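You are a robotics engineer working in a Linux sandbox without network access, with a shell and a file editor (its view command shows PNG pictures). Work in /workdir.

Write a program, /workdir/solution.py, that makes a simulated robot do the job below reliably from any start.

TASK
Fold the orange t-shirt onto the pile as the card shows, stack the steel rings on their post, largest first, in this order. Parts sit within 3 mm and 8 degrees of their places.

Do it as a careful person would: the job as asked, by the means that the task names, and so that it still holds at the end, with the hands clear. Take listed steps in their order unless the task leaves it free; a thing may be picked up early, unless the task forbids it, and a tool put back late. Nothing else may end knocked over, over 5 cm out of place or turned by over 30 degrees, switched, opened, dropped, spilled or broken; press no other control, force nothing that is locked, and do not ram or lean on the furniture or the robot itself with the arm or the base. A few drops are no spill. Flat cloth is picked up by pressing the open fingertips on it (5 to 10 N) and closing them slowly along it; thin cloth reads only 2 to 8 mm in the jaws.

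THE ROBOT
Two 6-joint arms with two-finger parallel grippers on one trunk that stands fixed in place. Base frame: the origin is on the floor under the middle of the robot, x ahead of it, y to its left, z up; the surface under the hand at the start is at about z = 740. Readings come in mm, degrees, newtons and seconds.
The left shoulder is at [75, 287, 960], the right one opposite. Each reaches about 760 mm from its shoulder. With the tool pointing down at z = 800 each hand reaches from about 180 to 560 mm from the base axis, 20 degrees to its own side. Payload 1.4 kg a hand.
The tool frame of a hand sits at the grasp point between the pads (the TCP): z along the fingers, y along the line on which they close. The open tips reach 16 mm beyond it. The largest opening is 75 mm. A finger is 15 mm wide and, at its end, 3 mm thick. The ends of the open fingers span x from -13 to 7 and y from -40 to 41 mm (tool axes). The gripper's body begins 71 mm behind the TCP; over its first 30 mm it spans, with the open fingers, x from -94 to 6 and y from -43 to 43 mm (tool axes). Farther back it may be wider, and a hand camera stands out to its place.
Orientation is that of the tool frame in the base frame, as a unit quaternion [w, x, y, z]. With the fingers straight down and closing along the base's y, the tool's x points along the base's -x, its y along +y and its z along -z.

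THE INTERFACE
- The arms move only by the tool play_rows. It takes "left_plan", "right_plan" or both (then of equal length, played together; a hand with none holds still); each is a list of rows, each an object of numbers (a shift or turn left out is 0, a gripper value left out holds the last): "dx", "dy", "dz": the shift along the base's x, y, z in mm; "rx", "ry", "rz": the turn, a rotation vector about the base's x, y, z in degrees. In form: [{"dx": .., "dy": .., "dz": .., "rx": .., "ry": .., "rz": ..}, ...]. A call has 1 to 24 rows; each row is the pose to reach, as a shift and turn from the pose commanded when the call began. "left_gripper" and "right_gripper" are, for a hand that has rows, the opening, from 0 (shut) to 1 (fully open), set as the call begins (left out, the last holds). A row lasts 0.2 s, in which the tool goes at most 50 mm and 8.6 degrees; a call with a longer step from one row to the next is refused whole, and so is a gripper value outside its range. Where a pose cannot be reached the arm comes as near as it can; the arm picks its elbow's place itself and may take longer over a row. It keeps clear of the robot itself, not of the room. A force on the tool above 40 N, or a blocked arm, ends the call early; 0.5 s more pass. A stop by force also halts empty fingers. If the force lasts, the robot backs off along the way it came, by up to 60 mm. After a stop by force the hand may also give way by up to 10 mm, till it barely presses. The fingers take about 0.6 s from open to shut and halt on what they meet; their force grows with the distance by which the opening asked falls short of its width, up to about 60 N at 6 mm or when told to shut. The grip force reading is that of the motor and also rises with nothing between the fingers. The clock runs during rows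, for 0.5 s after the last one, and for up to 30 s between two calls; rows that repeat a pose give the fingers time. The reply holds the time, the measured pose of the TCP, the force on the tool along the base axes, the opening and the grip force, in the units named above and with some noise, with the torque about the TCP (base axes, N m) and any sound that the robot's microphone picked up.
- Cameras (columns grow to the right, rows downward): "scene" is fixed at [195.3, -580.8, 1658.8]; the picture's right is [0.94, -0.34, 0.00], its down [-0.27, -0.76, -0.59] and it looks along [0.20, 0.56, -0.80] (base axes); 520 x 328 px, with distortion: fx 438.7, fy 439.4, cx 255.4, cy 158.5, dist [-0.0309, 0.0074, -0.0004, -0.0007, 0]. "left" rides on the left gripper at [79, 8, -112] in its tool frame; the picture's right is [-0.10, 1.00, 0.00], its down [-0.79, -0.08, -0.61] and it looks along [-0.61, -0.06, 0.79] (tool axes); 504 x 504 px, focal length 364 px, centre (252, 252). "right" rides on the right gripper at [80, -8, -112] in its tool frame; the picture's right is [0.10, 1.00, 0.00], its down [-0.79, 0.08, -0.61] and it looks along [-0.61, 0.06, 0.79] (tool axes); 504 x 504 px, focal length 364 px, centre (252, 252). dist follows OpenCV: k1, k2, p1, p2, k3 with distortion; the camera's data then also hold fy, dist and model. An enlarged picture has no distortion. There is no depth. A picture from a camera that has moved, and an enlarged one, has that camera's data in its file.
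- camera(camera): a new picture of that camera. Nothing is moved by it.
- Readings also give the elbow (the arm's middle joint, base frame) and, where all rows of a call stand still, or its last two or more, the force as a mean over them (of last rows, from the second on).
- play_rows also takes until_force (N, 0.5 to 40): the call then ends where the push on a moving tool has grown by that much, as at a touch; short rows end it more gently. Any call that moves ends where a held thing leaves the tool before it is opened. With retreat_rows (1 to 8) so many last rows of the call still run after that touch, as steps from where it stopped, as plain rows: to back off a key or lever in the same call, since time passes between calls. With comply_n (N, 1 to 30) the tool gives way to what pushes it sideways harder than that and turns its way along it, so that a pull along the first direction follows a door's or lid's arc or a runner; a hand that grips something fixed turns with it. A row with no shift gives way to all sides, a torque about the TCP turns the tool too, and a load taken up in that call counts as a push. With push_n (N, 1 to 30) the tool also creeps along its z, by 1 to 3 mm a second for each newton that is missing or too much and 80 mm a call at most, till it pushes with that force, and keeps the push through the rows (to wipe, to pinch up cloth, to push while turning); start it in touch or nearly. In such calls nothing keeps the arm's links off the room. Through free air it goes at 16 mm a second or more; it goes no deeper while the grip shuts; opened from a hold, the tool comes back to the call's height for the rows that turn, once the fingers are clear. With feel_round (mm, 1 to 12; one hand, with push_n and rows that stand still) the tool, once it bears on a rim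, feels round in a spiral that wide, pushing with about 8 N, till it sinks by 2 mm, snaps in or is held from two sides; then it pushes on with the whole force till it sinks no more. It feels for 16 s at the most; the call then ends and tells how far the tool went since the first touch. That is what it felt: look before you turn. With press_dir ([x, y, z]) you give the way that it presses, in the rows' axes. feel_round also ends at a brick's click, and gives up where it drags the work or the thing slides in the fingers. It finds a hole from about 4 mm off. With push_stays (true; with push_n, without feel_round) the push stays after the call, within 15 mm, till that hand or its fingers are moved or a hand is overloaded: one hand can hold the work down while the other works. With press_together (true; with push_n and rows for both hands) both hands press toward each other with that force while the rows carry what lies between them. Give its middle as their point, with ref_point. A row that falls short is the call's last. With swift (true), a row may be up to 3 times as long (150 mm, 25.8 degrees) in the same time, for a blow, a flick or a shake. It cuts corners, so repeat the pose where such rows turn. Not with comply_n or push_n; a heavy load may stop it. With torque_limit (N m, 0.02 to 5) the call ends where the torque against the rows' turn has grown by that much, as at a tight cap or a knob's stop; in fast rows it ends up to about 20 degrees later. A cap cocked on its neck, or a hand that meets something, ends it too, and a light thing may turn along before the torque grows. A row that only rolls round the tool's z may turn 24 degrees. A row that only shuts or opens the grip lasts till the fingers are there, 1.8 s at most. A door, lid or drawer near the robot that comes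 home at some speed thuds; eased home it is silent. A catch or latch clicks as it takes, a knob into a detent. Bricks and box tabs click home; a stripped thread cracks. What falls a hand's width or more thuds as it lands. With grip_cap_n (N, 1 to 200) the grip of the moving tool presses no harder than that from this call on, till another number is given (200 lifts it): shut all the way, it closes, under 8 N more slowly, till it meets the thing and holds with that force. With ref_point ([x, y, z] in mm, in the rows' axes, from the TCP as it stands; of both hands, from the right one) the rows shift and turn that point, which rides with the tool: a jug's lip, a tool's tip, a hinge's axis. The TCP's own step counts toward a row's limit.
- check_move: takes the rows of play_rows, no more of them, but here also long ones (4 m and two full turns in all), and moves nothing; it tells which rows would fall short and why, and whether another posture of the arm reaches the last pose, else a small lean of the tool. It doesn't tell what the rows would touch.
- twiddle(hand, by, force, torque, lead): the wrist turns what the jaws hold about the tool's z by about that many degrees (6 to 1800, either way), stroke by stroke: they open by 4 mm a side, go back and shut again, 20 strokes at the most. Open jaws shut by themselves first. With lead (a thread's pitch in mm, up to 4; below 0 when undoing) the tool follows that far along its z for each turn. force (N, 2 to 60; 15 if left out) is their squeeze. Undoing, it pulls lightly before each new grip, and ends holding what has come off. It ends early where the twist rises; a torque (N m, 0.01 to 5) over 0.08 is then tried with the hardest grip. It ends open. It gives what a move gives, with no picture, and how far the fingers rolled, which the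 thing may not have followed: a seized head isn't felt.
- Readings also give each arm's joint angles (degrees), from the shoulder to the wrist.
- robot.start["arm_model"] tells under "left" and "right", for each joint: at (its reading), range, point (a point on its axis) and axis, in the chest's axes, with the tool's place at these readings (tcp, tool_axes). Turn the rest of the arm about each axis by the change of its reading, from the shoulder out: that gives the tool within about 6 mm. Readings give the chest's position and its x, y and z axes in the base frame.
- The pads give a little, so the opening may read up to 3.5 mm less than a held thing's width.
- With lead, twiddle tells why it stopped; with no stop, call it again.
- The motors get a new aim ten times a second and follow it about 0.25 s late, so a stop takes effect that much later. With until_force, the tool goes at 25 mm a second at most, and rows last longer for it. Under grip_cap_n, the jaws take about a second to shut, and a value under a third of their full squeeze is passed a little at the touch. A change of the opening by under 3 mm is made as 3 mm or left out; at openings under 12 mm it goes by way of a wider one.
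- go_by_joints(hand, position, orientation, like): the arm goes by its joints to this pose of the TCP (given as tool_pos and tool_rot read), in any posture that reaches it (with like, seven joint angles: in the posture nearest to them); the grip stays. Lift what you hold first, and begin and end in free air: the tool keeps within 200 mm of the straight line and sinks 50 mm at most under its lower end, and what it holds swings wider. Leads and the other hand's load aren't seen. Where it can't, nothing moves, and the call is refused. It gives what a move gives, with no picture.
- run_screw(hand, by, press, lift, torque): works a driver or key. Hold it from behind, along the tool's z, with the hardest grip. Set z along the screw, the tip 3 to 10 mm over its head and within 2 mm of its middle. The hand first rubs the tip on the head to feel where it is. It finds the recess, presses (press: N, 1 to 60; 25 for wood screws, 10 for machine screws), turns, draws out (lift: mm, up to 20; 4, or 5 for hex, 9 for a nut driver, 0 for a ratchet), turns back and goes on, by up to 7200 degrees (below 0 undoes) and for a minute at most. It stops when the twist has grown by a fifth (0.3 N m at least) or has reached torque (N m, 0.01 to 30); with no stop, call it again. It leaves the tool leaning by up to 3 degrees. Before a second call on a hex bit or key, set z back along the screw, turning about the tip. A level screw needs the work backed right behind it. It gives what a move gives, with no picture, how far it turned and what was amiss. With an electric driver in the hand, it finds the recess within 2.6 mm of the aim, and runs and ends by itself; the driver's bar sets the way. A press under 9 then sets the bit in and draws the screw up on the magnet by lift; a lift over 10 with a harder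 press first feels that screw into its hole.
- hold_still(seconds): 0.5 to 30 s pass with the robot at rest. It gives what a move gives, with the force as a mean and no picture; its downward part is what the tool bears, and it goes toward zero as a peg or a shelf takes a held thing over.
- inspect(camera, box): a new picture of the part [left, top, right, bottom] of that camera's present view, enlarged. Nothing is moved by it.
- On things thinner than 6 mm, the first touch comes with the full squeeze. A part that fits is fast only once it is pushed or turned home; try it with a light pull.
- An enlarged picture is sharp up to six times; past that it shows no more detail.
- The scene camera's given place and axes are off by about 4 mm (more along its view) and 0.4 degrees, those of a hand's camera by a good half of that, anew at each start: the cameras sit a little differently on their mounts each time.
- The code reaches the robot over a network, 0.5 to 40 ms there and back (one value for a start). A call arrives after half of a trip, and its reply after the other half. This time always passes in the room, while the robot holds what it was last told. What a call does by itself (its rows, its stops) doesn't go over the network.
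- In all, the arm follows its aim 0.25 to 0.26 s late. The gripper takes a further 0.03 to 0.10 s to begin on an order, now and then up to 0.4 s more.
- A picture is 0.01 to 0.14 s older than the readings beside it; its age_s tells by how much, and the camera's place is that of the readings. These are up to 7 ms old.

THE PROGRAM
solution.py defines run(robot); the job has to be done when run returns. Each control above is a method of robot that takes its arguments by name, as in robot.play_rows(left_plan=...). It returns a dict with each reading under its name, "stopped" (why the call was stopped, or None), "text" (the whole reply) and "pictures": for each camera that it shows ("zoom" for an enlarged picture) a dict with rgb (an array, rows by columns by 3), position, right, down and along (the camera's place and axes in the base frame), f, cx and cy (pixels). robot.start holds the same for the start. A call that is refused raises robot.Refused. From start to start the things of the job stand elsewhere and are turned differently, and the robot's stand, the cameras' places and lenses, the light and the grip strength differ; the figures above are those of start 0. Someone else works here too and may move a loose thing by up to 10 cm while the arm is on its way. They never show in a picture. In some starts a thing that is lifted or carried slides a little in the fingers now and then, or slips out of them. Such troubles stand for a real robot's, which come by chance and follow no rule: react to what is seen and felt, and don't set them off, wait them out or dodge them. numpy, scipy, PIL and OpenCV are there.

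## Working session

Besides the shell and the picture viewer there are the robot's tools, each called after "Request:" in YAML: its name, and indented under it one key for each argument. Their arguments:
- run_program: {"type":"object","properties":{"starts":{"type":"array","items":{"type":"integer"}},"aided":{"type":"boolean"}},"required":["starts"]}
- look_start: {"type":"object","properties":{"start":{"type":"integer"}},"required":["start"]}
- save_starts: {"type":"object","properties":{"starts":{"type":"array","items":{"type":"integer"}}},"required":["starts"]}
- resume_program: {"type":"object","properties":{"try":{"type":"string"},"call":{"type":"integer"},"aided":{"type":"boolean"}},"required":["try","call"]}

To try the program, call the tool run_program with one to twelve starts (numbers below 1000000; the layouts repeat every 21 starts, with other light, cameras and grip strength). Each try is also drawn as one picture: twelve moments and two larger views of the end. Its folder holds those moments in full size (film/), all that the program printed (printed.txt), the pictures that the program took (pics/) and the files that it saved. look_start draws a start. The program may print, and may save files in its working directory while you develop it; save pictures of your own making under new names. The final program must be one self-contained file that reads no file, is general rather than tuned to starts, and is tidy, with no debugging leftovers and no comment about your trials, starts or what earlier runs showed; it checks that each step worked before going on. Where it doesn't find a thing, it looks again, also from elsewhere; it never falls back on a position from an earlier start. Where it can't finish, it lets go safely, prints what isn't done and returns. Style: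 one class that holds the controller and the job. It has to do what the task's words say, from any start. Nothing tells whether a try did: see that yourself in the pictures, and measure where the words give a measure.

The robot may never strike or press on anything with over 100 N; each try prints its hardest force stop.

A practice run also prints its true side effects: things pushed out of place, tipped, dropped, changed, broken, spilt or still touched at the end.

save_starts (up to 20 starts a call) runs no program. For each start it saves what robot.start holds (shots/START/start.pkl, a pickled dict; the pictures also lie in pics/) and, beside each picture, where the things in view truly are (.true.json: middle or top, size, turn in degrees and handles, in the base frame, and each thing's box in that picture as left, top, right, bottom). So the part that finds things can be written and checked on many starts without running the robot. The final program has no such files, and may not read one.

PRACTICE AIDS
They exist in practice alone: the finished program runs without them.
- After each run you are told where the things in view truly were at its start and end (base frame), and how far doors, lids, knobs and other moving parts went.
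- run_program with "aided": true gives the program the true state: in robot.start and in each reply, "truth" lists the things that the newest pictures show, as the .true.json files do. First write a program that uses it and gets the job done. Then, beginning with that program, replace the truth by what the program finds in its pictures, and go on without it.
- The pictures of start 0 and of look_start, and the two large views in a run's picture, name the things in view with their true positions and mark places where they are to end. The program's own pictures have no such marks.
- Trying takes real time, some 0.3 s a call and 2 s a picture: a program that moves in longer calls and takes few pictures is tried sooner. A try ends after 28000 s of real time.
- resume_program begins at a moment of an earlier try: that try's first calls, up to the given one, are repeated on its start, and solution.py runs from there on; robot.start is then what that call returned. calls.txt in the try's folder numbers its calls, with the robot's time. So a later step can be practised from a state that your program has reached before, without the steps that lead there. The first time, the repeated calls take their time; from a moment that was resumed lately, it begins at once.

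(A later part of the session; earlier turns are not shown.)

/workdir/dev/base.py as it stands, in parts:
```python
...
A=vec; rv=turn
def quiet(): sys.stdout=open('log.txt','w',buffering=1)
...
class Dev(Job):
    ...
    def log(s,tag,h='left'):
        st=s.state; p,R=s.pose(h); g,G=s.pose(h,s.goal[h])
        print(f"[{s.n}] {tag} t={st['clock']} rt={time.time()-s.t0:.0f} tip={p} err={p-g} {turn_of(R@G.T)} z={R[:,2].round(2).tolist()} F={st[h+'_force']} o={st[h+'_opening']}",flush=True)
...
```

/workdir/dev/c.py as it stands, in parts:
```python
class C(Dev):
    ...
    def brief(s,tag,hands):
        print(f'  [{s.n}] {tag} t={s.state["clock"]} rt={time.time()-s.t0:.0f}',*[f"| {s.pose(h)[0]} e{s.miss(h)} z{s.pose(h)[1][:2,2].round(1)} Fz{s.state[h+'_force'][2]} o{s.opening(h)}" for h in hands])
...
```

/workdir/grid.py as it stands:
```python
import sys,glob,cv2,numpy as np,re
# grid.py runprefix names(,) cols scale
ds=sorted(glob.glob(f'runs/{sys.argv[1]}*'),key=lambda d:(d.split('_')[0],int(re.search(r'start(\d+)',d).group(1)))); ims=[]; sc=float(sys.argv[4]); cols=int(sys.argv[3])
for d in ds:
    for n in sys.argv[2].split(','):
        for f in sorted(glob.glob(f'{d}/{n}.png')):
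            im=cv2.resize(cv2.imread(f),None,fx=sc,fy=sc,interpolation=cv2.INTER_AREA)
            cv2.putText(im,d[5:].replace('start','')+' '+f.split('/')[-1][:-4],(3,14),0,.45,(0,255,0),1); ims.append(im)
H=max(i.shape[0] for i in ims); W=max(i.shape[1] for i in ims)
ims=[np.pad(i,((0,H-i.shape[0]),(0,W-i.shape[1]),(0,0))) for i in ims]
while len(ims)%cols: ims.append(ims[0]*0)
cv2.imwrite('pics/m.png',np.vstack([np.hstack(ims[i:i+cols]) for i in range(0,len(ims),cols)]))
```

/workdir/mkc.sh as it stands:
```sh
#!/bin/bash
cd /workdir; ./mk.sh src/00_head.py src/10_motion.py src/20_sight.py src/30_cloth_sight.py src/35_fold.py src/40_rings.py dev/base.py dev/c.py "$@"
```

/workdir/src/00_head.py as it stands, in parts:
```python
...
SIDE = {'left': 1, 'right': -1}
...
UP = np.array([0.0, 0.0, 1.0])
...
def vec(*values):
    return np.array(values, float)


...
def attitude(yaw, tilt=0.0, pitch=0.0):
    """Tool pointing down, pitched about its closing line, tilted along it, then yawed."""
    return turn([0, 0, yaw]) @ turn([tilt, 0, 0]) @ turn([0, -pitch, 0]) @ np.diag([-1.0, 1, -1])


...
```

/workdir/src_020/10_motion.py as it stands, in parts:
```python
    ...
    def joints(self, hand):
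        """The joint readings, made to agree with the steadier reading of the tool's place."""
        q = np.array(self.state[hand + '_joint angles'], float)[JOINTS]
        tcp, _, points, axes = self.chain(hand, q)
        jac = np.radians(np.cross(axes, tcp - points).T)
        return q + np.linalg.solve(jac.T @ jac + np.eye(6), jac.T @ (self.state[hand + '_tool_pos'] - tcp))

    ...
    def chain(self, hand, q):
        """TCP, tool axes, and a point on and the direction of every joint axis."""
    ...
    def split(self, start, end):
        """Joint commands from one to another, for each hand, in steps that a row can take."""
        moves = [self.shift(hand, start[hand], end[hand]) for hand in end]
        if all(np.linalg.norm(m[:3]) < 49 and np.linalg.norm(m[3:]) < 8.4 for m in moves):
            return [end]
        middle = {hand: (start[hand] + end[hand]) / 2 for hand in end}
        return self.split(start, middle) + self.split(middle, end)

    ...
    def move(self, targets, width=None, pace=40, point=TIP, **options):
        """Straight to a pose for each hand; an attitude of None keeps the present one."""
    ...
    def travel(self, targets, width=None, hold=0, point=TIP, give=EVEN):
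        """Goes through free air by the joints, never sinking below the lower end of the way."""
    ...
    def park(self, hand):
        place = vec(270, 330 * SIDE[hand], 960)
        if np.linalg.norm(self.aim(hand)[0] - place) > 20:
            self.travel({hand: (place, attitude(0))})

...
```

View /workdir/pics/m.png

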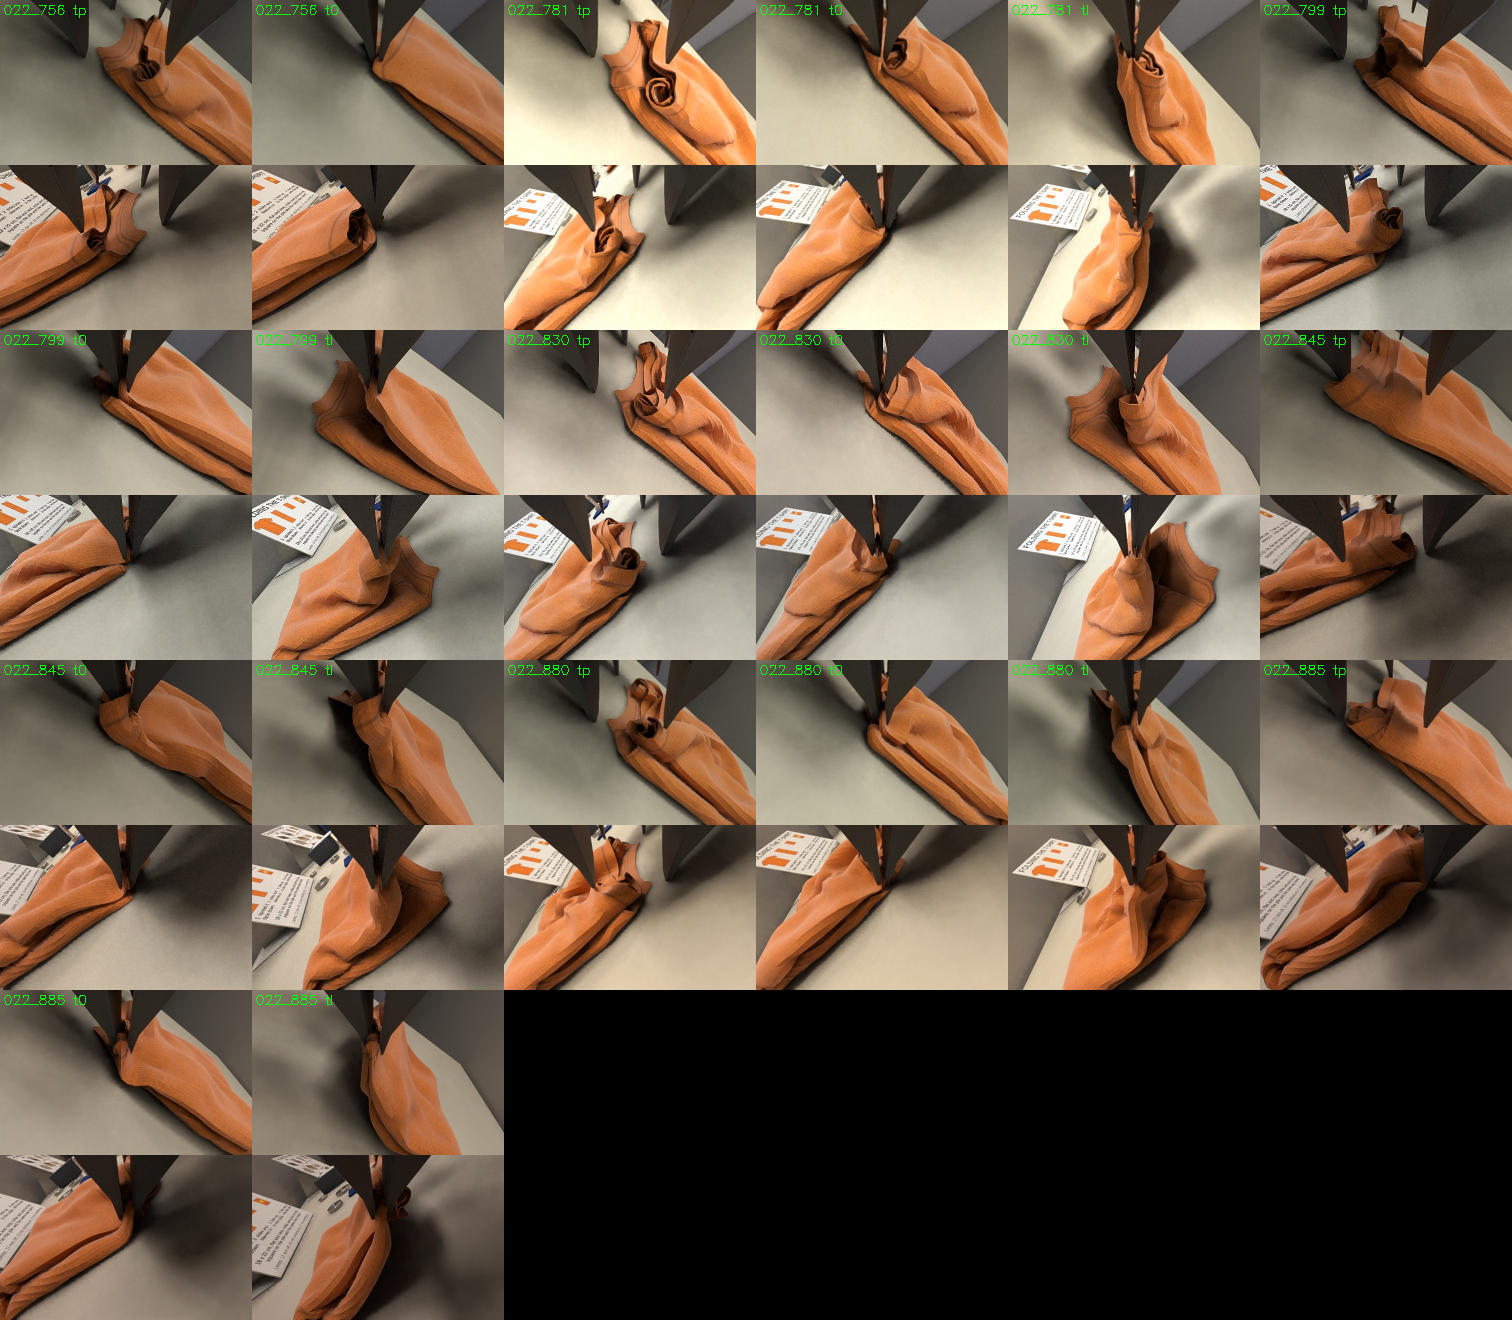

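```bash
cd /workdir; python3 - <<'E'
import cv2,numpy as np
rows=[]
for d in ['022_start781','022_start885','020_start709','020_start731']:
    r=[]
    for n in ['t1','t2','t3','res','side']:
        im=cv2.imread(f'runs/{d}/{n}.png')
        if im is None: im=np.zeros((400,300,3),np.uint8)
        s=min(380/im.shape[0],330/im.shape[1]); im=cv2.resize(im,None,fx=s,fy=s,interpolation=cv2.INTER_AREA)
        im=np.pad(im,((0,380-im.shape[0]),(0,330-im.shape[1]),(0,0))); cv2.putText(im,d[9:]+n,(3,14),0,.5,(0,255,0),1); r.append(im)
    rows.append(np.hstack(r))
cv2.imwrite('pics/m.png',np.vstack(rows))
E
head -1 runs/020_start709/log.txt runs/020_start731/log.txt; grep -h "RESULT" runs/020_start709/log.txt runs/020_start731/log.txt runs/022_start885/log.txt; grep -n "def turn_over" -A14 src_020/35_fold.py
```

```text
==> runs/020_start709/log.txt <==
{'e': 92, 'ef': 92, 'lean': 30, 'h': 280, 't1': 30, 'short': 12, 'drag': 8, 'hem': (36, 6, -8), 'over': 0, 'low': 14, 'open': 34, 'flap': 0, 'bulge': 20, 'arch': 47, 'top': (48, 6, -18), 'force': 12}

==> runs/020_start731/log.txt <==
{'e': 92, 'ef': 92, 'lean': 60, 'h': 280, 't1': 30, 'short': 12, 'drag': 8, 'hem': (36, 6, -8), 'over': 0, 'low': 14, 'open': 22, 'flap': 60, 'bulge': 10, 'arch': 42, 'top': (58, 6, -14), 'force': 12}
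RESULT rect [[-82, 67], [-76, -99], [132, -81], [122, 77]] own [[114, 48, 48], [116, -71, 32], [12, 44, 51], [27, -45, 64], [86, 28, 62]] top 83.0
RESULT rect [[-82, 68], [-72, -94], [131, -80], [122, 78]] own [[114, 48, 47], [115, -71, 30], [14, 45, 51], [31, -43, 61], [86, 31, 61]] top 79.0
RESULT rect [[-105, 103], [-66, -84], [78, -55], [97, 105]] own [[87, 45, 56], [-72, 100, 15], [-45, -13, 60], [-30, 13, 62], [83, 22, 48]] top 93.0
RESULT rect [[-108, 104], [-66, -81], [79, -55], [98, 107]] own [[86, 46, 53], [-70, 100, 14], [-43, -13, 61], [-30, 14, 59], [85, 26, 47]] top 85.0
RESULT rect [[-49, -50], [125, -87], [157, 59], [-28, 108]] own [[145, 3, 29], [126, -61, 47], [54, 61, 52], [44, -3, 57], [109, 8, 57]] top 101.0
187:    def turn_over(self, collar, length):
188-        """Hangs the packet from its shoulders and lays it on the pile, fold first."""
189-        o = self.o
190-        width, beyond, tilt = o['top']
191-        spread = self.take_edge(collar, 64, width, beyond, tilt, 16, o['force'], 3)
192-        if spread is None:
193-            return False
194-        taken = width - beyond
195-        hang = length - taken
196-        self.carry([self.pair(collar, taken + 15 * k, 6 + 22 * k, spread, tilt) for k in (1, 2, 3)], hold=1)
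197-        left = [self.left_behind(hand, collar, 30) for hand in HANDS]
198-        self.carry([self.pair(collar, taken + 45 + 45 * share, 72 + (hang + 14) * share, spread,
199-                              tilt + (-25 - tilt) * share) for share in np.linspace(0, 1, 8)[1:]])
200-        near = -length / 2 - o['drag']
201-        here, there = self.ahead(collar, taken + 90), self.ahead(self.pile, near)
```

View /workdir/pics/m.png

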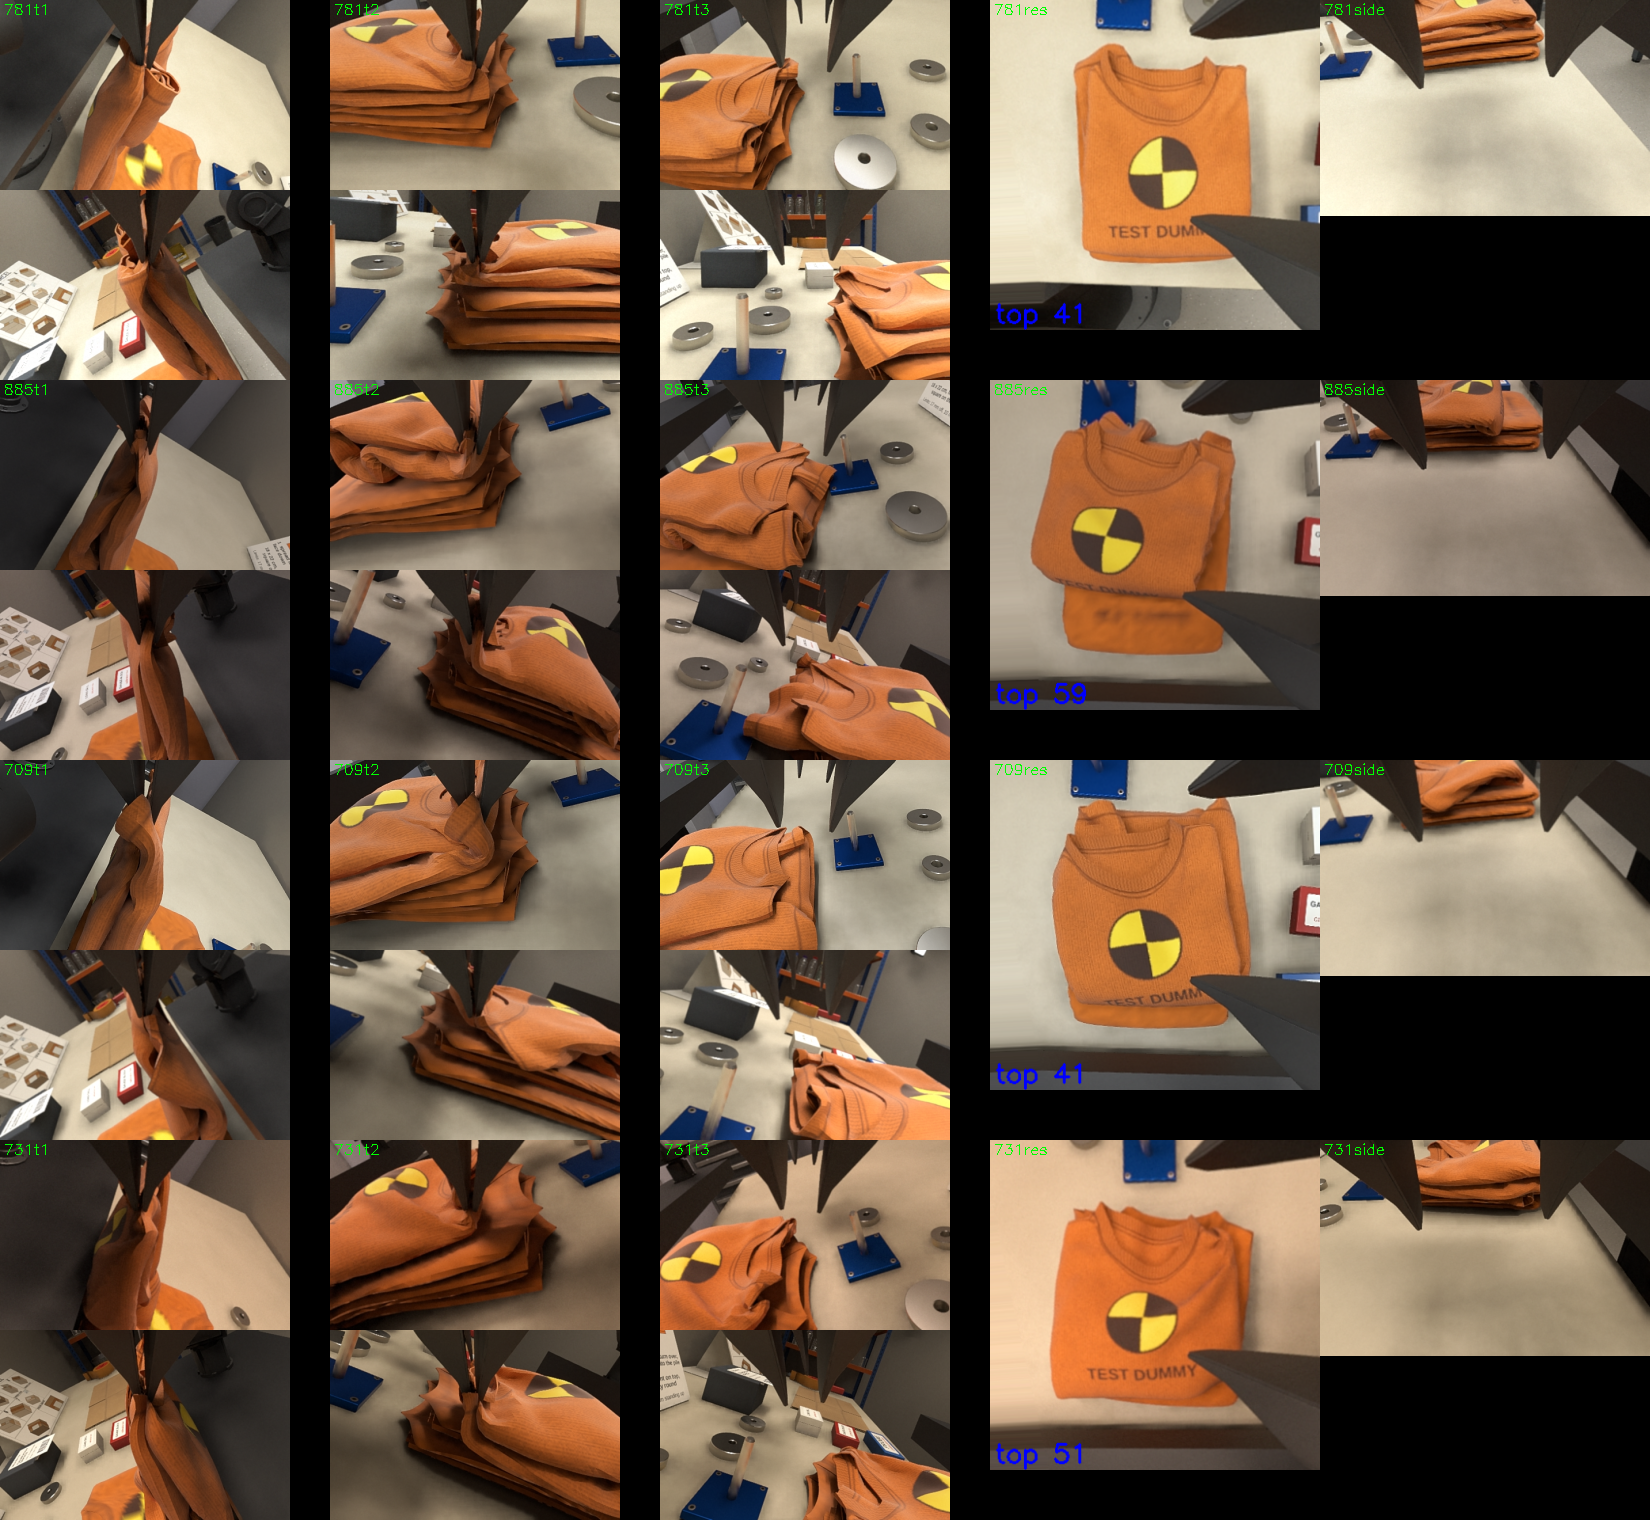

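```bash
cd /workdir; cat > hemstat.py <<'E'
import sys,glob,re,ast,numpy as np
np.set_printoptions(precision=0,suppress=True,linewidth=200)
for d in sorted(glob.glob(f'runs/{sys.argv[1]}*'),key=lambda d:int(d.split('start')[1].split('_')[0])):
    L=open(d+'/log.txt').read(); o=ast.literal_eval(L.split('\n')[0])
    h=L[L.find('CHECK hem'):L.find('CHECK turn')]
    def pts(tag,t=h):
        m=re.findall(tag+r'.*?(\[\[-?\d+, -?\d+, -?\d+\].*\]\]) top (\S+)',t); return [(np.array(ast.literal_eval(a),float),float(b)) for a,b in m]
    s=d[5:]+f" short {o['short']} "
    for tag in ('  held','  laid','  freed'):
        p=pts(tag)
        if p: P=p[0][0]; s+=f"|{tag} {(P[:2,:2]-P[4,:2]).ravel() if tag!='  held' else P[:2].ravel()} "
    b=re.findall(r'box \[(.*?)\] \[(.*?)\] ends \[(.*?)\]',h); p=pts(r'\no\d')
    for (pose,size,ends),(P,top) in zip(b,p):
        a=np.radians(float(pose.split()[2])); R=np.array([[np.cos(a),-np.sin(a)],[np.sin(a),np.cos(a)]]); Q=(P[:2,:2]-P[4,:2])@R
        s+=f"| {np.array(size.split(),float)} {np.ptp(np.array(ends.split(),float)):.0f} {Q.ravel()} {top:.0f}"
    print(s,re.findall(r'farthest (\S+)',h))
E
python3 hemstat.py 022; sed -n '/CHECK hem/,/CHECK turn/p' runs/022_start938/log.txt | cut -c1-250;  sed -n '/CHECK hem/,/CHECK turn/p' runs/022_start961/log.txt | cut -c1-250
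```

```text
022_start756 short 36 |  held [ 25. -42.   6.  45.  86.  11.] |  laid [-56. -63. -50.  74.] |  freed [-32. -62. -28.  75.] | [218. 177.] 230 [-35. -62. -24.  76.] 40| [225. 173.] 238 [ 32.  58.  28. -72.] 39 ['6.1', '-2.3']
022_start781 short 36 |  held [ 29. -33.   5.  48.  68.  10.] |  laid [-47. -55. -52.  67.] |  freed [-41. -52. -39.  76.] | [209. 164.] 222 [-37. -55. -43.  74.] 49| [216. 161.] 232 [ 23.  48.  48. -77.] 47 ['-3.2', '1.0']
022_start799 short 27 |  held [ 37. -41.   9.  41.  66.   4.] |  laid [-32. -66. -49.  27.] |  freed [  1. -71. -17.  21.] | [201. 169.] 216 [ -7. -72. -15.  23.] 48| [206. 166.] 222 [ -1.  72.   9. -26.] 44 ['-16.0', '-13.0']
022_start830 short 27 |  held [ 25. -46.  12.  63.  67.   9.] |  laid [-41. -60. -37.  71.] |  freed [ -3. -57.  -8.  69.] | [202. 173.] 219 [  2. -59. -14.  68.] 52| [209. 171.] 224 [ -7.  62.  14. -64.] 45 ['-18.1', '-21.0']
022_start845 short 36 |  held [ 26. -67.  14.  42.  82.  13.] |  laid [-51. -68. -46.  92.] |  freed [  7. -58. -13.  98.] | [208. 189.] 222 [ 10. -58. -17.  98.] 45| [212. 187.] 228 [ -9.  57.  14. -96.] 44 ['-28.8', '-26.5']
022_start880 short 36 |  held [ 29. -53.  11.  59.  44.  12.] |  laid [-45. -59. -48.  61.] |  freed [ -2. -54.  -3.  61.] | [204. 181.] 217 [ -6. -55.   0.  61.] 52| [212. 175.] 226 [  1.  38.   2. -58.] 45 ['-20.1', '-15.8']
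022_start885 short 27 |  held [ 31. -44.   6.  46.  73.  11.] |  laid [-45. -44. -38.  81.] |  freed [  5. -39.  -3.  81.] | [206. 176.] 215 [  4. -39.  -2.  82.] 42| [210. 171.] 220 [ -2.  36.  -5. -81.] 38 ['-18.9', '-20.3']
022_start911 short 27 |  held [ 33. -29.  14.  37.  69.   2.] |  laid [-36. -38. -55.  53.] |  freed [  4. -26. -25.  65.] | [206. 178.] 216 [ -2. -26. -10.  70.] 41| [210. 176.] 222 [  2.  20.   7. -76.] 37 ['-18.4', '1.4']
022_start938 short 36 |  held [-22. -46.   7.  53.  84.   7.] |  laid [ -95.   45. -197.   57.] |  freed [ -72.   69. -212.   73.] | [227. 174.] 248 [ -63.   78. -203.   98.] 57| [246. 160.] 268 [ 60. -80. 210. -98.] 60| [242. 161.] 263 [  60.  -80.  217. -100.] 49 ['-28.2', '-5.6']
022_start961 short 36 |  held [ 14. -27.   4.  47.  69.   2.] |  laid [-48. -62. -55.  39.] |  freed [ 18. -66.  41.  22.] | [216. 162.] 232 [ 23. -66.  39.  25.] 50| [219. 184.] 235 [-27.  71. -46.  -6.] 40 ['-37.2', '-36.0']
022_start983 short 27 |  held [ 31. -35.  18.  61.  76.   5.] |  laid [-39. -64. -40.  63.] |  freed [  7. -59. -11.  56.] | [205. 172.] 216 [  1. -61.  -6.  56.] 46| [208. 168.] 222 [ -3.  58.   6. -58.] 40 ['-4.6', '-6.8']
022_start1005 short 27 |  held [ 28. -47.  10.  48.  61.   2.] |  laid [-46. -45. -28.  79.] |  freed [  8. -36. -11.  83.] | [203. 166.] 212 [  8. -36. -10.  84.] 46| [212. 172.] 225 [ -7.  30.   8. -85.] 43 ['-12.7', '-17.2']
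CHECK hem 40
  edge 21.1  edge -29.3  edge -10.8  edge -6.5  [49] down t=102.1 rt=544 | [350.8 225.8 738.4] e[-3.  -1.2  2.9] z[ 0.4 -0.3] Fz10.7 o36.0 | [431.6  79.3 750.1] e[ 1.  -0.2 10.5] z[-0.2  0.5] Fz6.7 o36.0
  edge -20.5  edge -22.9  edge -0.7  edge -15.9  [55] down t=107.3 rt=614 | [371.4 190.7 737.5] e[-1.8  1.1  5.6] z[ 0.4 -0.3] Fz15.9 o35.9 | [446.5  83.5 751.9] e[ 2.4  6.6 10.5] z[-0.2  0.5] Fz7.6 o36.0
  edge -9.4  edge -27.5  edge -6.9  edge 0.9STOP 58 stopped in row 1 (left hand): the force on the tool passed its limit at 40 N (the readings are from after the stop); the commanded pose is now the measured one
  [58] carried t=108.2 rt=627 | [368.1 188.5 735.4] e[0. 0. 0.] z[ 0.4 -0.3] Fz5.2 o18.0 | [451.9  86.1 752.3] e[0. 0. 0.] z[-0.2  0.5] Fz2.2 o16.1
  [59] carried t=109.1 rt=642 | [396.6 196.2 733.8] e[ 8.7 -4.1  4.3] z[ 0.4 -0.3] Fz2.2 o1.1 | [455.4  88.6 751.5] e[-3.3  1.  12.6] z[-0.2  0.5] Fz3.7 o3.3
  [59] shut t=109.1 rt=642 | [396.6 196.2 733.8] e[ 8.7 -4.1  4.3] z[ 0.4 -0.3] Fz2.2 o1.1 | [455.4  88.6 751.5] e[-3.3  1.  12.6] z[-0.2  0.5] Fz3.7 o3.3
  held [[23.0, 16.0], [56.0, -76.0]] [[-22, -46, 7], [53, 84, 7], [280, -65, 40], [222, -44, 16], [355, -14, 2]] top 62.0
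STOP 62 stopped in row 9 (left hand): the held thing left the tool; the commanded pose is now the measured one
  [62] carried t=111.7 rt=693 | [381.4 199.  945.5] e[0. 0. 0.] z[ 0.5 -0.2] Fz-1.3 o0.0 | [451.1  77.5 945.2] e[0. 0. 0.] z[-0.   0.6] Fz-2.0 o3.3
  [63] carried t=116.3 rt=764 | [492.5 281.9 786.6] e[-2.5  0.9 -3.4] z[-0.  -0.6] Fz-0.3 o0.0 | [566.8 165.5 789.5] e[-4.2  0.9 -3.8] z[0.2 0.8] Fz0.4 o3.2
  farthest -28.2
  edge None  farthest -5.6
  edge None  [66] laid t=118.2 rt=798 | [487.6 287.7 759.7] e[-1.5  0.1 -0.3] z[-0.  -0.6] Fz1.3 o0.0 | [573.4 174.7 774.5] e[ 3.8 -0.4  9.9] z[0.3 0.8] Fz1.5 o3.2
  laid [[141, -33, 21], [39, -21, 1], [172, -129, 19], [109, -104, 9], [236, -78, 2]] top 65.0
  freed [[191, -6, 14], [51, -2, 2], [193, -124, 21], [133, -91, 9], [263, -75, 2]] top 58.0
o4 [[537, 232, 14], [421, 152, 2], [608, 137, 21], [540, 128, 9], [636, 218, 2]] top 57.0
  box [555.7 156.7  42.8] [226.8 174.2] ends [-119.4  128.8] L [89, 74, 92, 93, 90] R [50, 86, 89, 96, 96]
  [78] down t=138.6 rt=922 | [559.9 159.4 749.1] e[12.2  0.5 25.5] z[ 0.1 -0.1] Fz9.3 o75.0
o5 [[448, 157, 12], [592, 110, 2], [486, 271, 20], [534, 221, 9], [405, 247, 2]] top 60.0
  box [523.3 214.2 -11.2] [246.2 159.7] ends [-138.3  129.6] L [86, 0, 95, 88, 36] R [81, 85, 86, 77, 81]
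  [86] down t=157.5 rt=1090 | [524.1 215.9 746.7] e[ 7.5  0.4 20.4] z[0. 0.] Fz11.6 o74.6
o6 [[438, 151, 12], [593, 120, 2], [461, 270, 20], [514, 227, 9], [384, 235, 2]] top 49.0
  box [504.8 216.8  -4.1] [241.5 161. ] ends [-135.3  127.5] L [102, 0, 0, 90, 39] R [82, 85, 86, 78, 81]
CHECK turn 90
CHECK hem 39
  edge 9.1  edge 7.9  edge -13.7  edge 18.0  [47] down t=92.2 rt=511 | [257.2 285.9 746.6] e[-3.2 -4.   4.6] z[ 0.  -0.5] Fz16.5 o35.8 | [229.7 173.1 748.9] e[-2.8 -5.2 13.1] z[0.2 0.4] Fz11.3 o36.1
  edge 13.2  edge -17.2  edge -3.0  edge 15.4  [52] down t=96.5 rt=567 | [285.4 289.  751.4] e[-0.4 -1.2  4. ] z[ 0.  -0.5] Fz16.6 o36.1 | [234.2 168.9 749.3] e[ 0.7  1.4 13.3] z[0.2 0.5] Fz11.7 o35.8
  edge 0.8  edge -7.9  edge -1.5  edge 12.9  [55] carried t=97.8 rt=590 | [292.8 288.1 750.5] e[-2.  -0.6  4.4] z[ 0.  -0.5] Fz8.3 o18.2 | [233.2 170.5 747.9] e[-9.3  4.4 13.2] z[0.2 0.5] Fz8.9 o18.2
  [56] carried t=99.2 rt=614 | [303.9 285.9 749.6] e[ 0.1 -1.5  4.7] z[ 0.  -0.5] Fz8.8 o3.1 | [252.9 178.7 748.5] e[ 1.4 14.  15. ] z[0.2 0.5] Fz4.7 o2.8
  [56] shut t=99.2 rt=614 | [303.9 285.9 749.6] e[ 0.1 -1.5  4.7] z[ 0.  -0.5] Fz8.8 o3.1 | [252.9 178.7 748.5] e[ 1.4 14.  15. ] z[0.2 0.5] Fz4.7 o2.8
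  held [[17.0, -15.0], [72.0, -56.0]] [[14, -27, 4], [47, 69, 2], [340, -60, 18], [335, 2, 18], [413, 2, 2]] top 30.0
  [59] carried t=102.1 rt=656 | [ 296.9  290.5 1022.1] e[-0.   0.  -0.9] z[ 0.3 -0.5] Fz-0.4 o2.8 | [ 277.3  167.  1027.3] e[0.4 6.5 4.3] z[0.4 0.5] Fz-1.6 o2.8
  [60] carried t=106.1 rt=715 | [446.5 265.8 789.3] e[ 4.3 -2.2 -0.7] z[-0.2 -0.5] Fz0.2 o2.8 | [424.2 137.1 790.5] e[ 2.  -1.   0.5] z[-0.   0.6] Fz-0.4 o2.8
  farthest -37.2
  edge 34.7  farthest -36.0
  edge None  [63] laid t=107.6 rt=746 | [433.1 278.3 761.3] e[ 4.  -4.2  1.3] z[-0.2 -0.5] Fz2.5 o2.8 | [414.9 150.  763.7] e[5.6 3.6 3.7] z[-0.   0.5] Fz2.2 o2.8
  laid [[180, -28, 20], [173, 73, 17], [153, -28, 9], [152, 35, 10], [228, 34, 2]] top 50.0
  freed [[245, -32, 16], [268, 56, 22], [155, -29, 11], [152, 36, 13], [227, 34, 1]] top 50.0
o4 [[484, 154, 16], [520, 239, 22], [395, 171, 11], [402, 236, 13], [476, 223, 1]] top 50.0
  box [405.9 223.3 -12.6] [216.5 161.8] ends [-111.7  119.9] L [81, 0, 0, 0, 0] R [84, 84, 82, 80, 78]
  [76] down t=125.9 rt=860 | [404.3 223.  746.5] e[ 1.9 -1.  13.6] z[ 0. -0.] Fz11.9 o74.5
o5 [[382, 269, 12], [366, 191, 17], [471, 276, 10], [486, 210, 13], [412, 199, 2]] top 40.0
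  box [490.9 223.5   2.3] [219.  184.4] ends [-121.7  113. ] L [26, 0, 0, 0, 94] R [75, 106, 100, 93, 81]
CHECK turn 82
```

```bash
cd /workdir; python3 grid.py '022_start[89][0-9][0-9]' h0,h2,h3 6 0.5
```

```text
(no output)
```

View /workdir/pics/m.png

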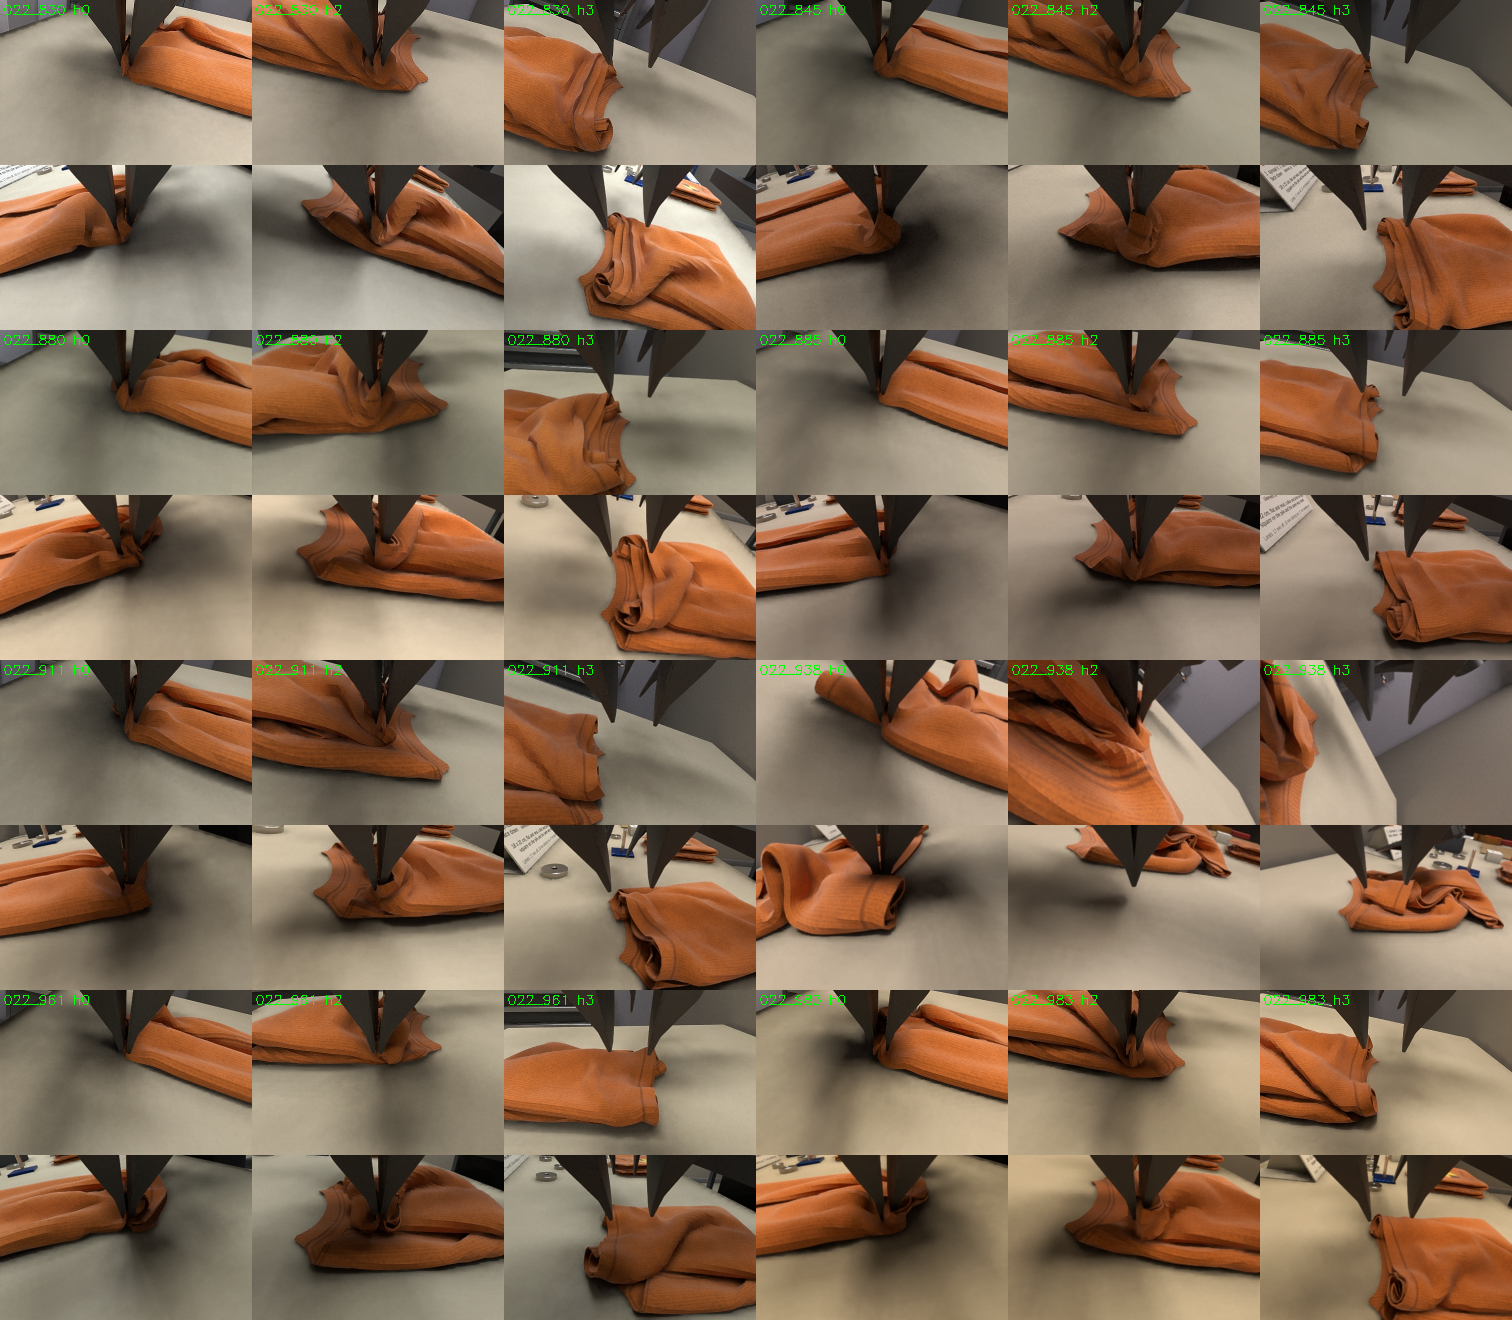

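```bash
cd /workdir; head -12 runs/022_start781/calls.txt | cut -c1-220; for d in runs/022_*; do echo $d $(sed -n '1,/CHECK hem/p' $d/log.txt | grep -c STOP) $(sed -n '/CHECK hem/,/CHECK turn/p' $d/log.txt | grep -c STOP); done; cp -r src src_022
cat > dev/k1.py <<'E'

import traceback
def run(robot):
    quiet(); b=C(robot); print('wall',time.time()); b.bend=52; D=[]
    def rec(h):
        st=b.state; D.append(dict(h=h,sent=b.sent[h].copy(),q=b.joints(h),F=A(*st[h+'_force']),T=A(*st[h+'_wrist_torque']),chain=b.chain(h,b.joints(h))))
    try:
        b.park('right')
        for h,xy in (('left',(300,280)),('left',(480,250)),('right',(300,150))):
            if h=='right': b.travel({'left':(vec(200,520,1000),attitude(50))})
            rot=attitude(-90*SIDE[h],0,29); p=A(*xy,743)
            b.travel({h:(p+80*UP,rot)},36,hold=2); rec(h)
            for z in (30,15,8,4,0,-3,-6,-9,-12,-9,-6,-3,0,4,8,15,30):
                if h=='left' and xy[0]<400 and z<-6: continue
                b.move({h:(p+z*UP,rot)},hold=2); rec(h); b.brief(str(z),[h])
            b.move({h:(p+80*UP,rot)})
        pickle.dump(D,open('k.pkl','wb'))
    except Exception: print(traceback.format_exc())
    print('wall',time.time())
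E
./mkc.sh dev/k1.py
```

```text
1 2.4 s play_rows
2 6.7 s play_rows
3 6.7 s camera
4 9.6 s play_rows
5 9.6 s inspect
6 13.6 s play_rows
7 13.6 s camera
8 20.2 s play_rows
9 21.8 s play_rows
10 21.8 s camera
11 23.8 s play_rows
12 24.7 s play_rows
runs/022_start1005 0 0
runs/022_start756 0 0
runs/022_start781 0 1
runs/022_start799 0 0
runs/022_start830 0 1
runs/022_start845 0 0
runs/022_start880 0 1
runs/022_start885 0 0
runs/022_start911 0 0
runs/022_start938 0 2
runs/022_start961 0 0
runs/022_start983 0 1
```

Request:
resume_program:
  try: "022_start781"
  call: 1
  aided: true

```text
start 781: the program ran to its end; ended at 78 s after 56 calls; force stops 0; side effects: none; picture: runs/023_start781/film.png
truly, at the start (base frame, mm): orange t-shirt middle [446.0, 179.0, 742.0], its own corners (two of the hem, then the upper outer ends) [[228.0, -4.0, 742.0], [203.0, 328.0, 742.0], [542.0, 440.0, 743.0], [580.0, -64.0, 743.0]], the middle of its top edge [648.0, 195.0, 742.0], 100% lying open; large ballast ring middle [530.0, -280.0, 746.0], turned -90.0 degrees; medium ballast ring middle [640.0, -117.0, 746.0], turned 70.0 degrees; small ballast ring middle [604.0, -238.0, 746.0], turned 67.0 degrees; tiny ballast ring middle [541.0, -379.0, 746.0], turned 68.0 degrees; probe box middle [280.0, -460.0, 755.0], turned -87.0 degrees; gauge block box middle [370.0, -460.0, 754.0], turned -94.0 degrees; brown carton left bottom flap middle [300.0, -660.0, 748.0], turned to 0.0 degrees (shut 90.0, open 0.0); brown carton front bottom flap middle [296.0, -695.0, 742.0], turned to 0.0 degrees (shut 90.0, open 0.0); brown carton left wall middle [385.0, -660.0, 748.0], turned to 2.0 degrees (shut 90.0, open 0.0); load cell box middle [460.0, -460.0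, 760.0], turned -85.0 degrees; folded orange t-shirt middle [341.0, -236.0, 771.0], turned -87.0 degrees; brown carton middle [385.0, -695.0, 742.0], turned -90.0 degrees; folded orange t-shirt middle [352.0, -230.0, 750.0], turned -90.0 degrees; brown carton left top flap middle [470.0, -660.0, 748.0], turned to 0.0 degrees (shut 90.0, open 0.0); brown carton front top flap middle [474.0, -695.0, 742.0], turned to 0.0 degrees (shut 90.0, open 0.0)
truly, at the end (base frame, mm): orange t-shirt middle [445.0, 180.0, 742.0], its own corners (two of the hem, then the upper outer ends) [[227.0, -1.0, 742.0], [203.0, 328.0, 742.0], [541.0, 440.0, 742.0], [576.0, -63.0, 742.0]], the middle of its top edge [648.0, 195.0, 742.0], 100% lying open; large ballast ring middle [530.0, -280.0, 746.0], turned -90.0 degrees; medium ballast ring middle [640.0, -117.0, 746.0], turned 70.0 degrees; small ballast ring middle [604.0, -238.0, 746.0], turned 67.0 degrees; tiny ballast ring middle [541.0, -379.0, 746.0], turned 68.0 degrees; folded orange t-shirt middle [352.0, -230.0, 750.0], turned -90.0 degrees; folded orange t-shirt middle [341.0, -236.0, 771.0], turned -87.0 degrees
truly, parts that move: brown carton left bottom flap turns from 90 (shut) to 0 (open) degrees: 0 at the start, 0 to 0 on the way, 0 at the end; brown carton front bottom flap turns from 90 (shut) to 0 (open) degrees: 0 at the start, 0 to 0 on the way, 0 at the end; brown carton left wall turns from 90 (shut) to 0 (open) degrees: 2 at the start, 2 to 2 on the way, 2 at the end; brown carton left top flap turns from 90 (shut) to 0 (open) degrees: 0 at the start, 0 to 0 on the way, 0 at the end; brown carton front top flap turns from 90 (shut) to 0 (open) degrees: 0 at the start, 0 to 0 on the way, 0 at the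 end
```

Request:
resume_program:
  try: "022_start885"
  call: 1
  aided: true

```text
start 885: the program ran to its end; ended at 77 s after 56 calls; force stops 0; side effects: none; picture: runs/024_start885/film.png
truly, at the start (base frame, mm): orange t-shirt middle [422.0, 295.0, 742.0], its own corners (two of the hem, then the upper outer ends) [[202.0, 114.0, 742.0], [180.0, 446.0, 742.0], [520.0, 555.0, 743.0], [553.0, 51.0, 743.0]], the middle of its top edge [624.0, 309.0, 742.0], 100% lying open; large ballast ring middle [537.0, -164.0, 746.0], turned -82.0 degrees; medium ballast ring middle [558.0, -44.0, 746.0], turned 98.0 degrees; small ballast ring middle [642.0, -273.0, 746.0], turned 107.0 degrees; tiny ballast ring middle [483.0, -242.0, 746.0], turned 168.0 degrees; brown carton left bottom flap middle [250.0, -560.0, 748.0], turned to 0.0 degrees (shut 90.0, open 0.0); probe box middle [230.0, -360.0, 755.0], turned -87.0 degrees; brown carton left wall middle [335.0, -560.0, 748.0], turned to 2.0 degrees (shut 90.0, open 0.0); brown carton front bottom flap middle [246.0, -595.0, 742.0], turned to 0.0 degrees (shut 90.0, open 0.0); gauge block box middle [320.0, -360.0, 754.0], turned -94.0 degrees; brown carton middle [335.0, -595.0, 742.0], turned -90.0 degrees; folded orange t-shirt middle [300.0, -141.0, 771.0], turned -90.0 degrees; folded orange t-shirt middle [310.0, -138.0, 750.0], turned -93.0 degrees; load cell box middle [410.0, -360.0, 760.0], turned -85.0 degrees; brown carton left top flap middle [420.0, -560.0, 748.0], turned to 0.0 degrees (shut 90.0, open 0.0); brown carton front top flap middle [424.0, -595.0, 742.0], turned to 0.0 degrees (shut 90.0, open 0.0)
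truly, at the end (base frame, mm): orange t-shirt middle [422.0, 295.0, 742.0], its own corners (two of the hem, then the upper outer ends) [[203.0, 113.0, 742.0], [180.0, 445.0, 742.0], [520.0, 555.0, 742.0], [552.0, 51.0, 743.0]], the middle of its top edge [624.0, 308.0, 742.0], 100% lying open; medium ballast ring middle [558.0, -44.0, 746.0], turned 98.0 degrees; small ballast ring middle [642.0, -273.0, 746.0], turned 107.0 degrees; tiny ballast ring middle [483.0, -242.0, 746.0], turned 168.0 degrees; folded orange t-shirt middle [300.0, -141.0, 771.0], turned -90.0 degrees; folded orange t-shirt middle [310.0, -138.0, 750.0], turned -93.0 degrees
truly, parts that move: brown carton left bottom flap turns from 90 (shut) to 0 (open) degrees: 0 at the start, 0 to 0 on the way, 0 at the end; brown carton left wall turns from 90 (shut) to 0 (open) degrees: 2 at the start, 2 to 2 on the way, 2 at the end; brown carton front bottom flap turns from 90 (shut) to 0 (open) degrees: 0 at the start, 0 to 0 on the way, 0 at the end; brown carton left top flap turns from 90 (shut) to 0 (open) degrees: 0 at the start, 0 to 0 on the way, 0 at the end; brown carton front top flap turns from 90 (shut) to 0 (open) degrees: 0 at the start, 0 to 0 on the way, 0 at the end; brown carton back bottom flap turns from 90 (shut) to 0 (open) degrees: 0 at the start, 0 to 0 on the way, 0 at the end; brown carton back wall turns from 90 (shut) to 0 (open) degrees: 178 at the start, 178 to 178 on the way, 178 at the end
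```

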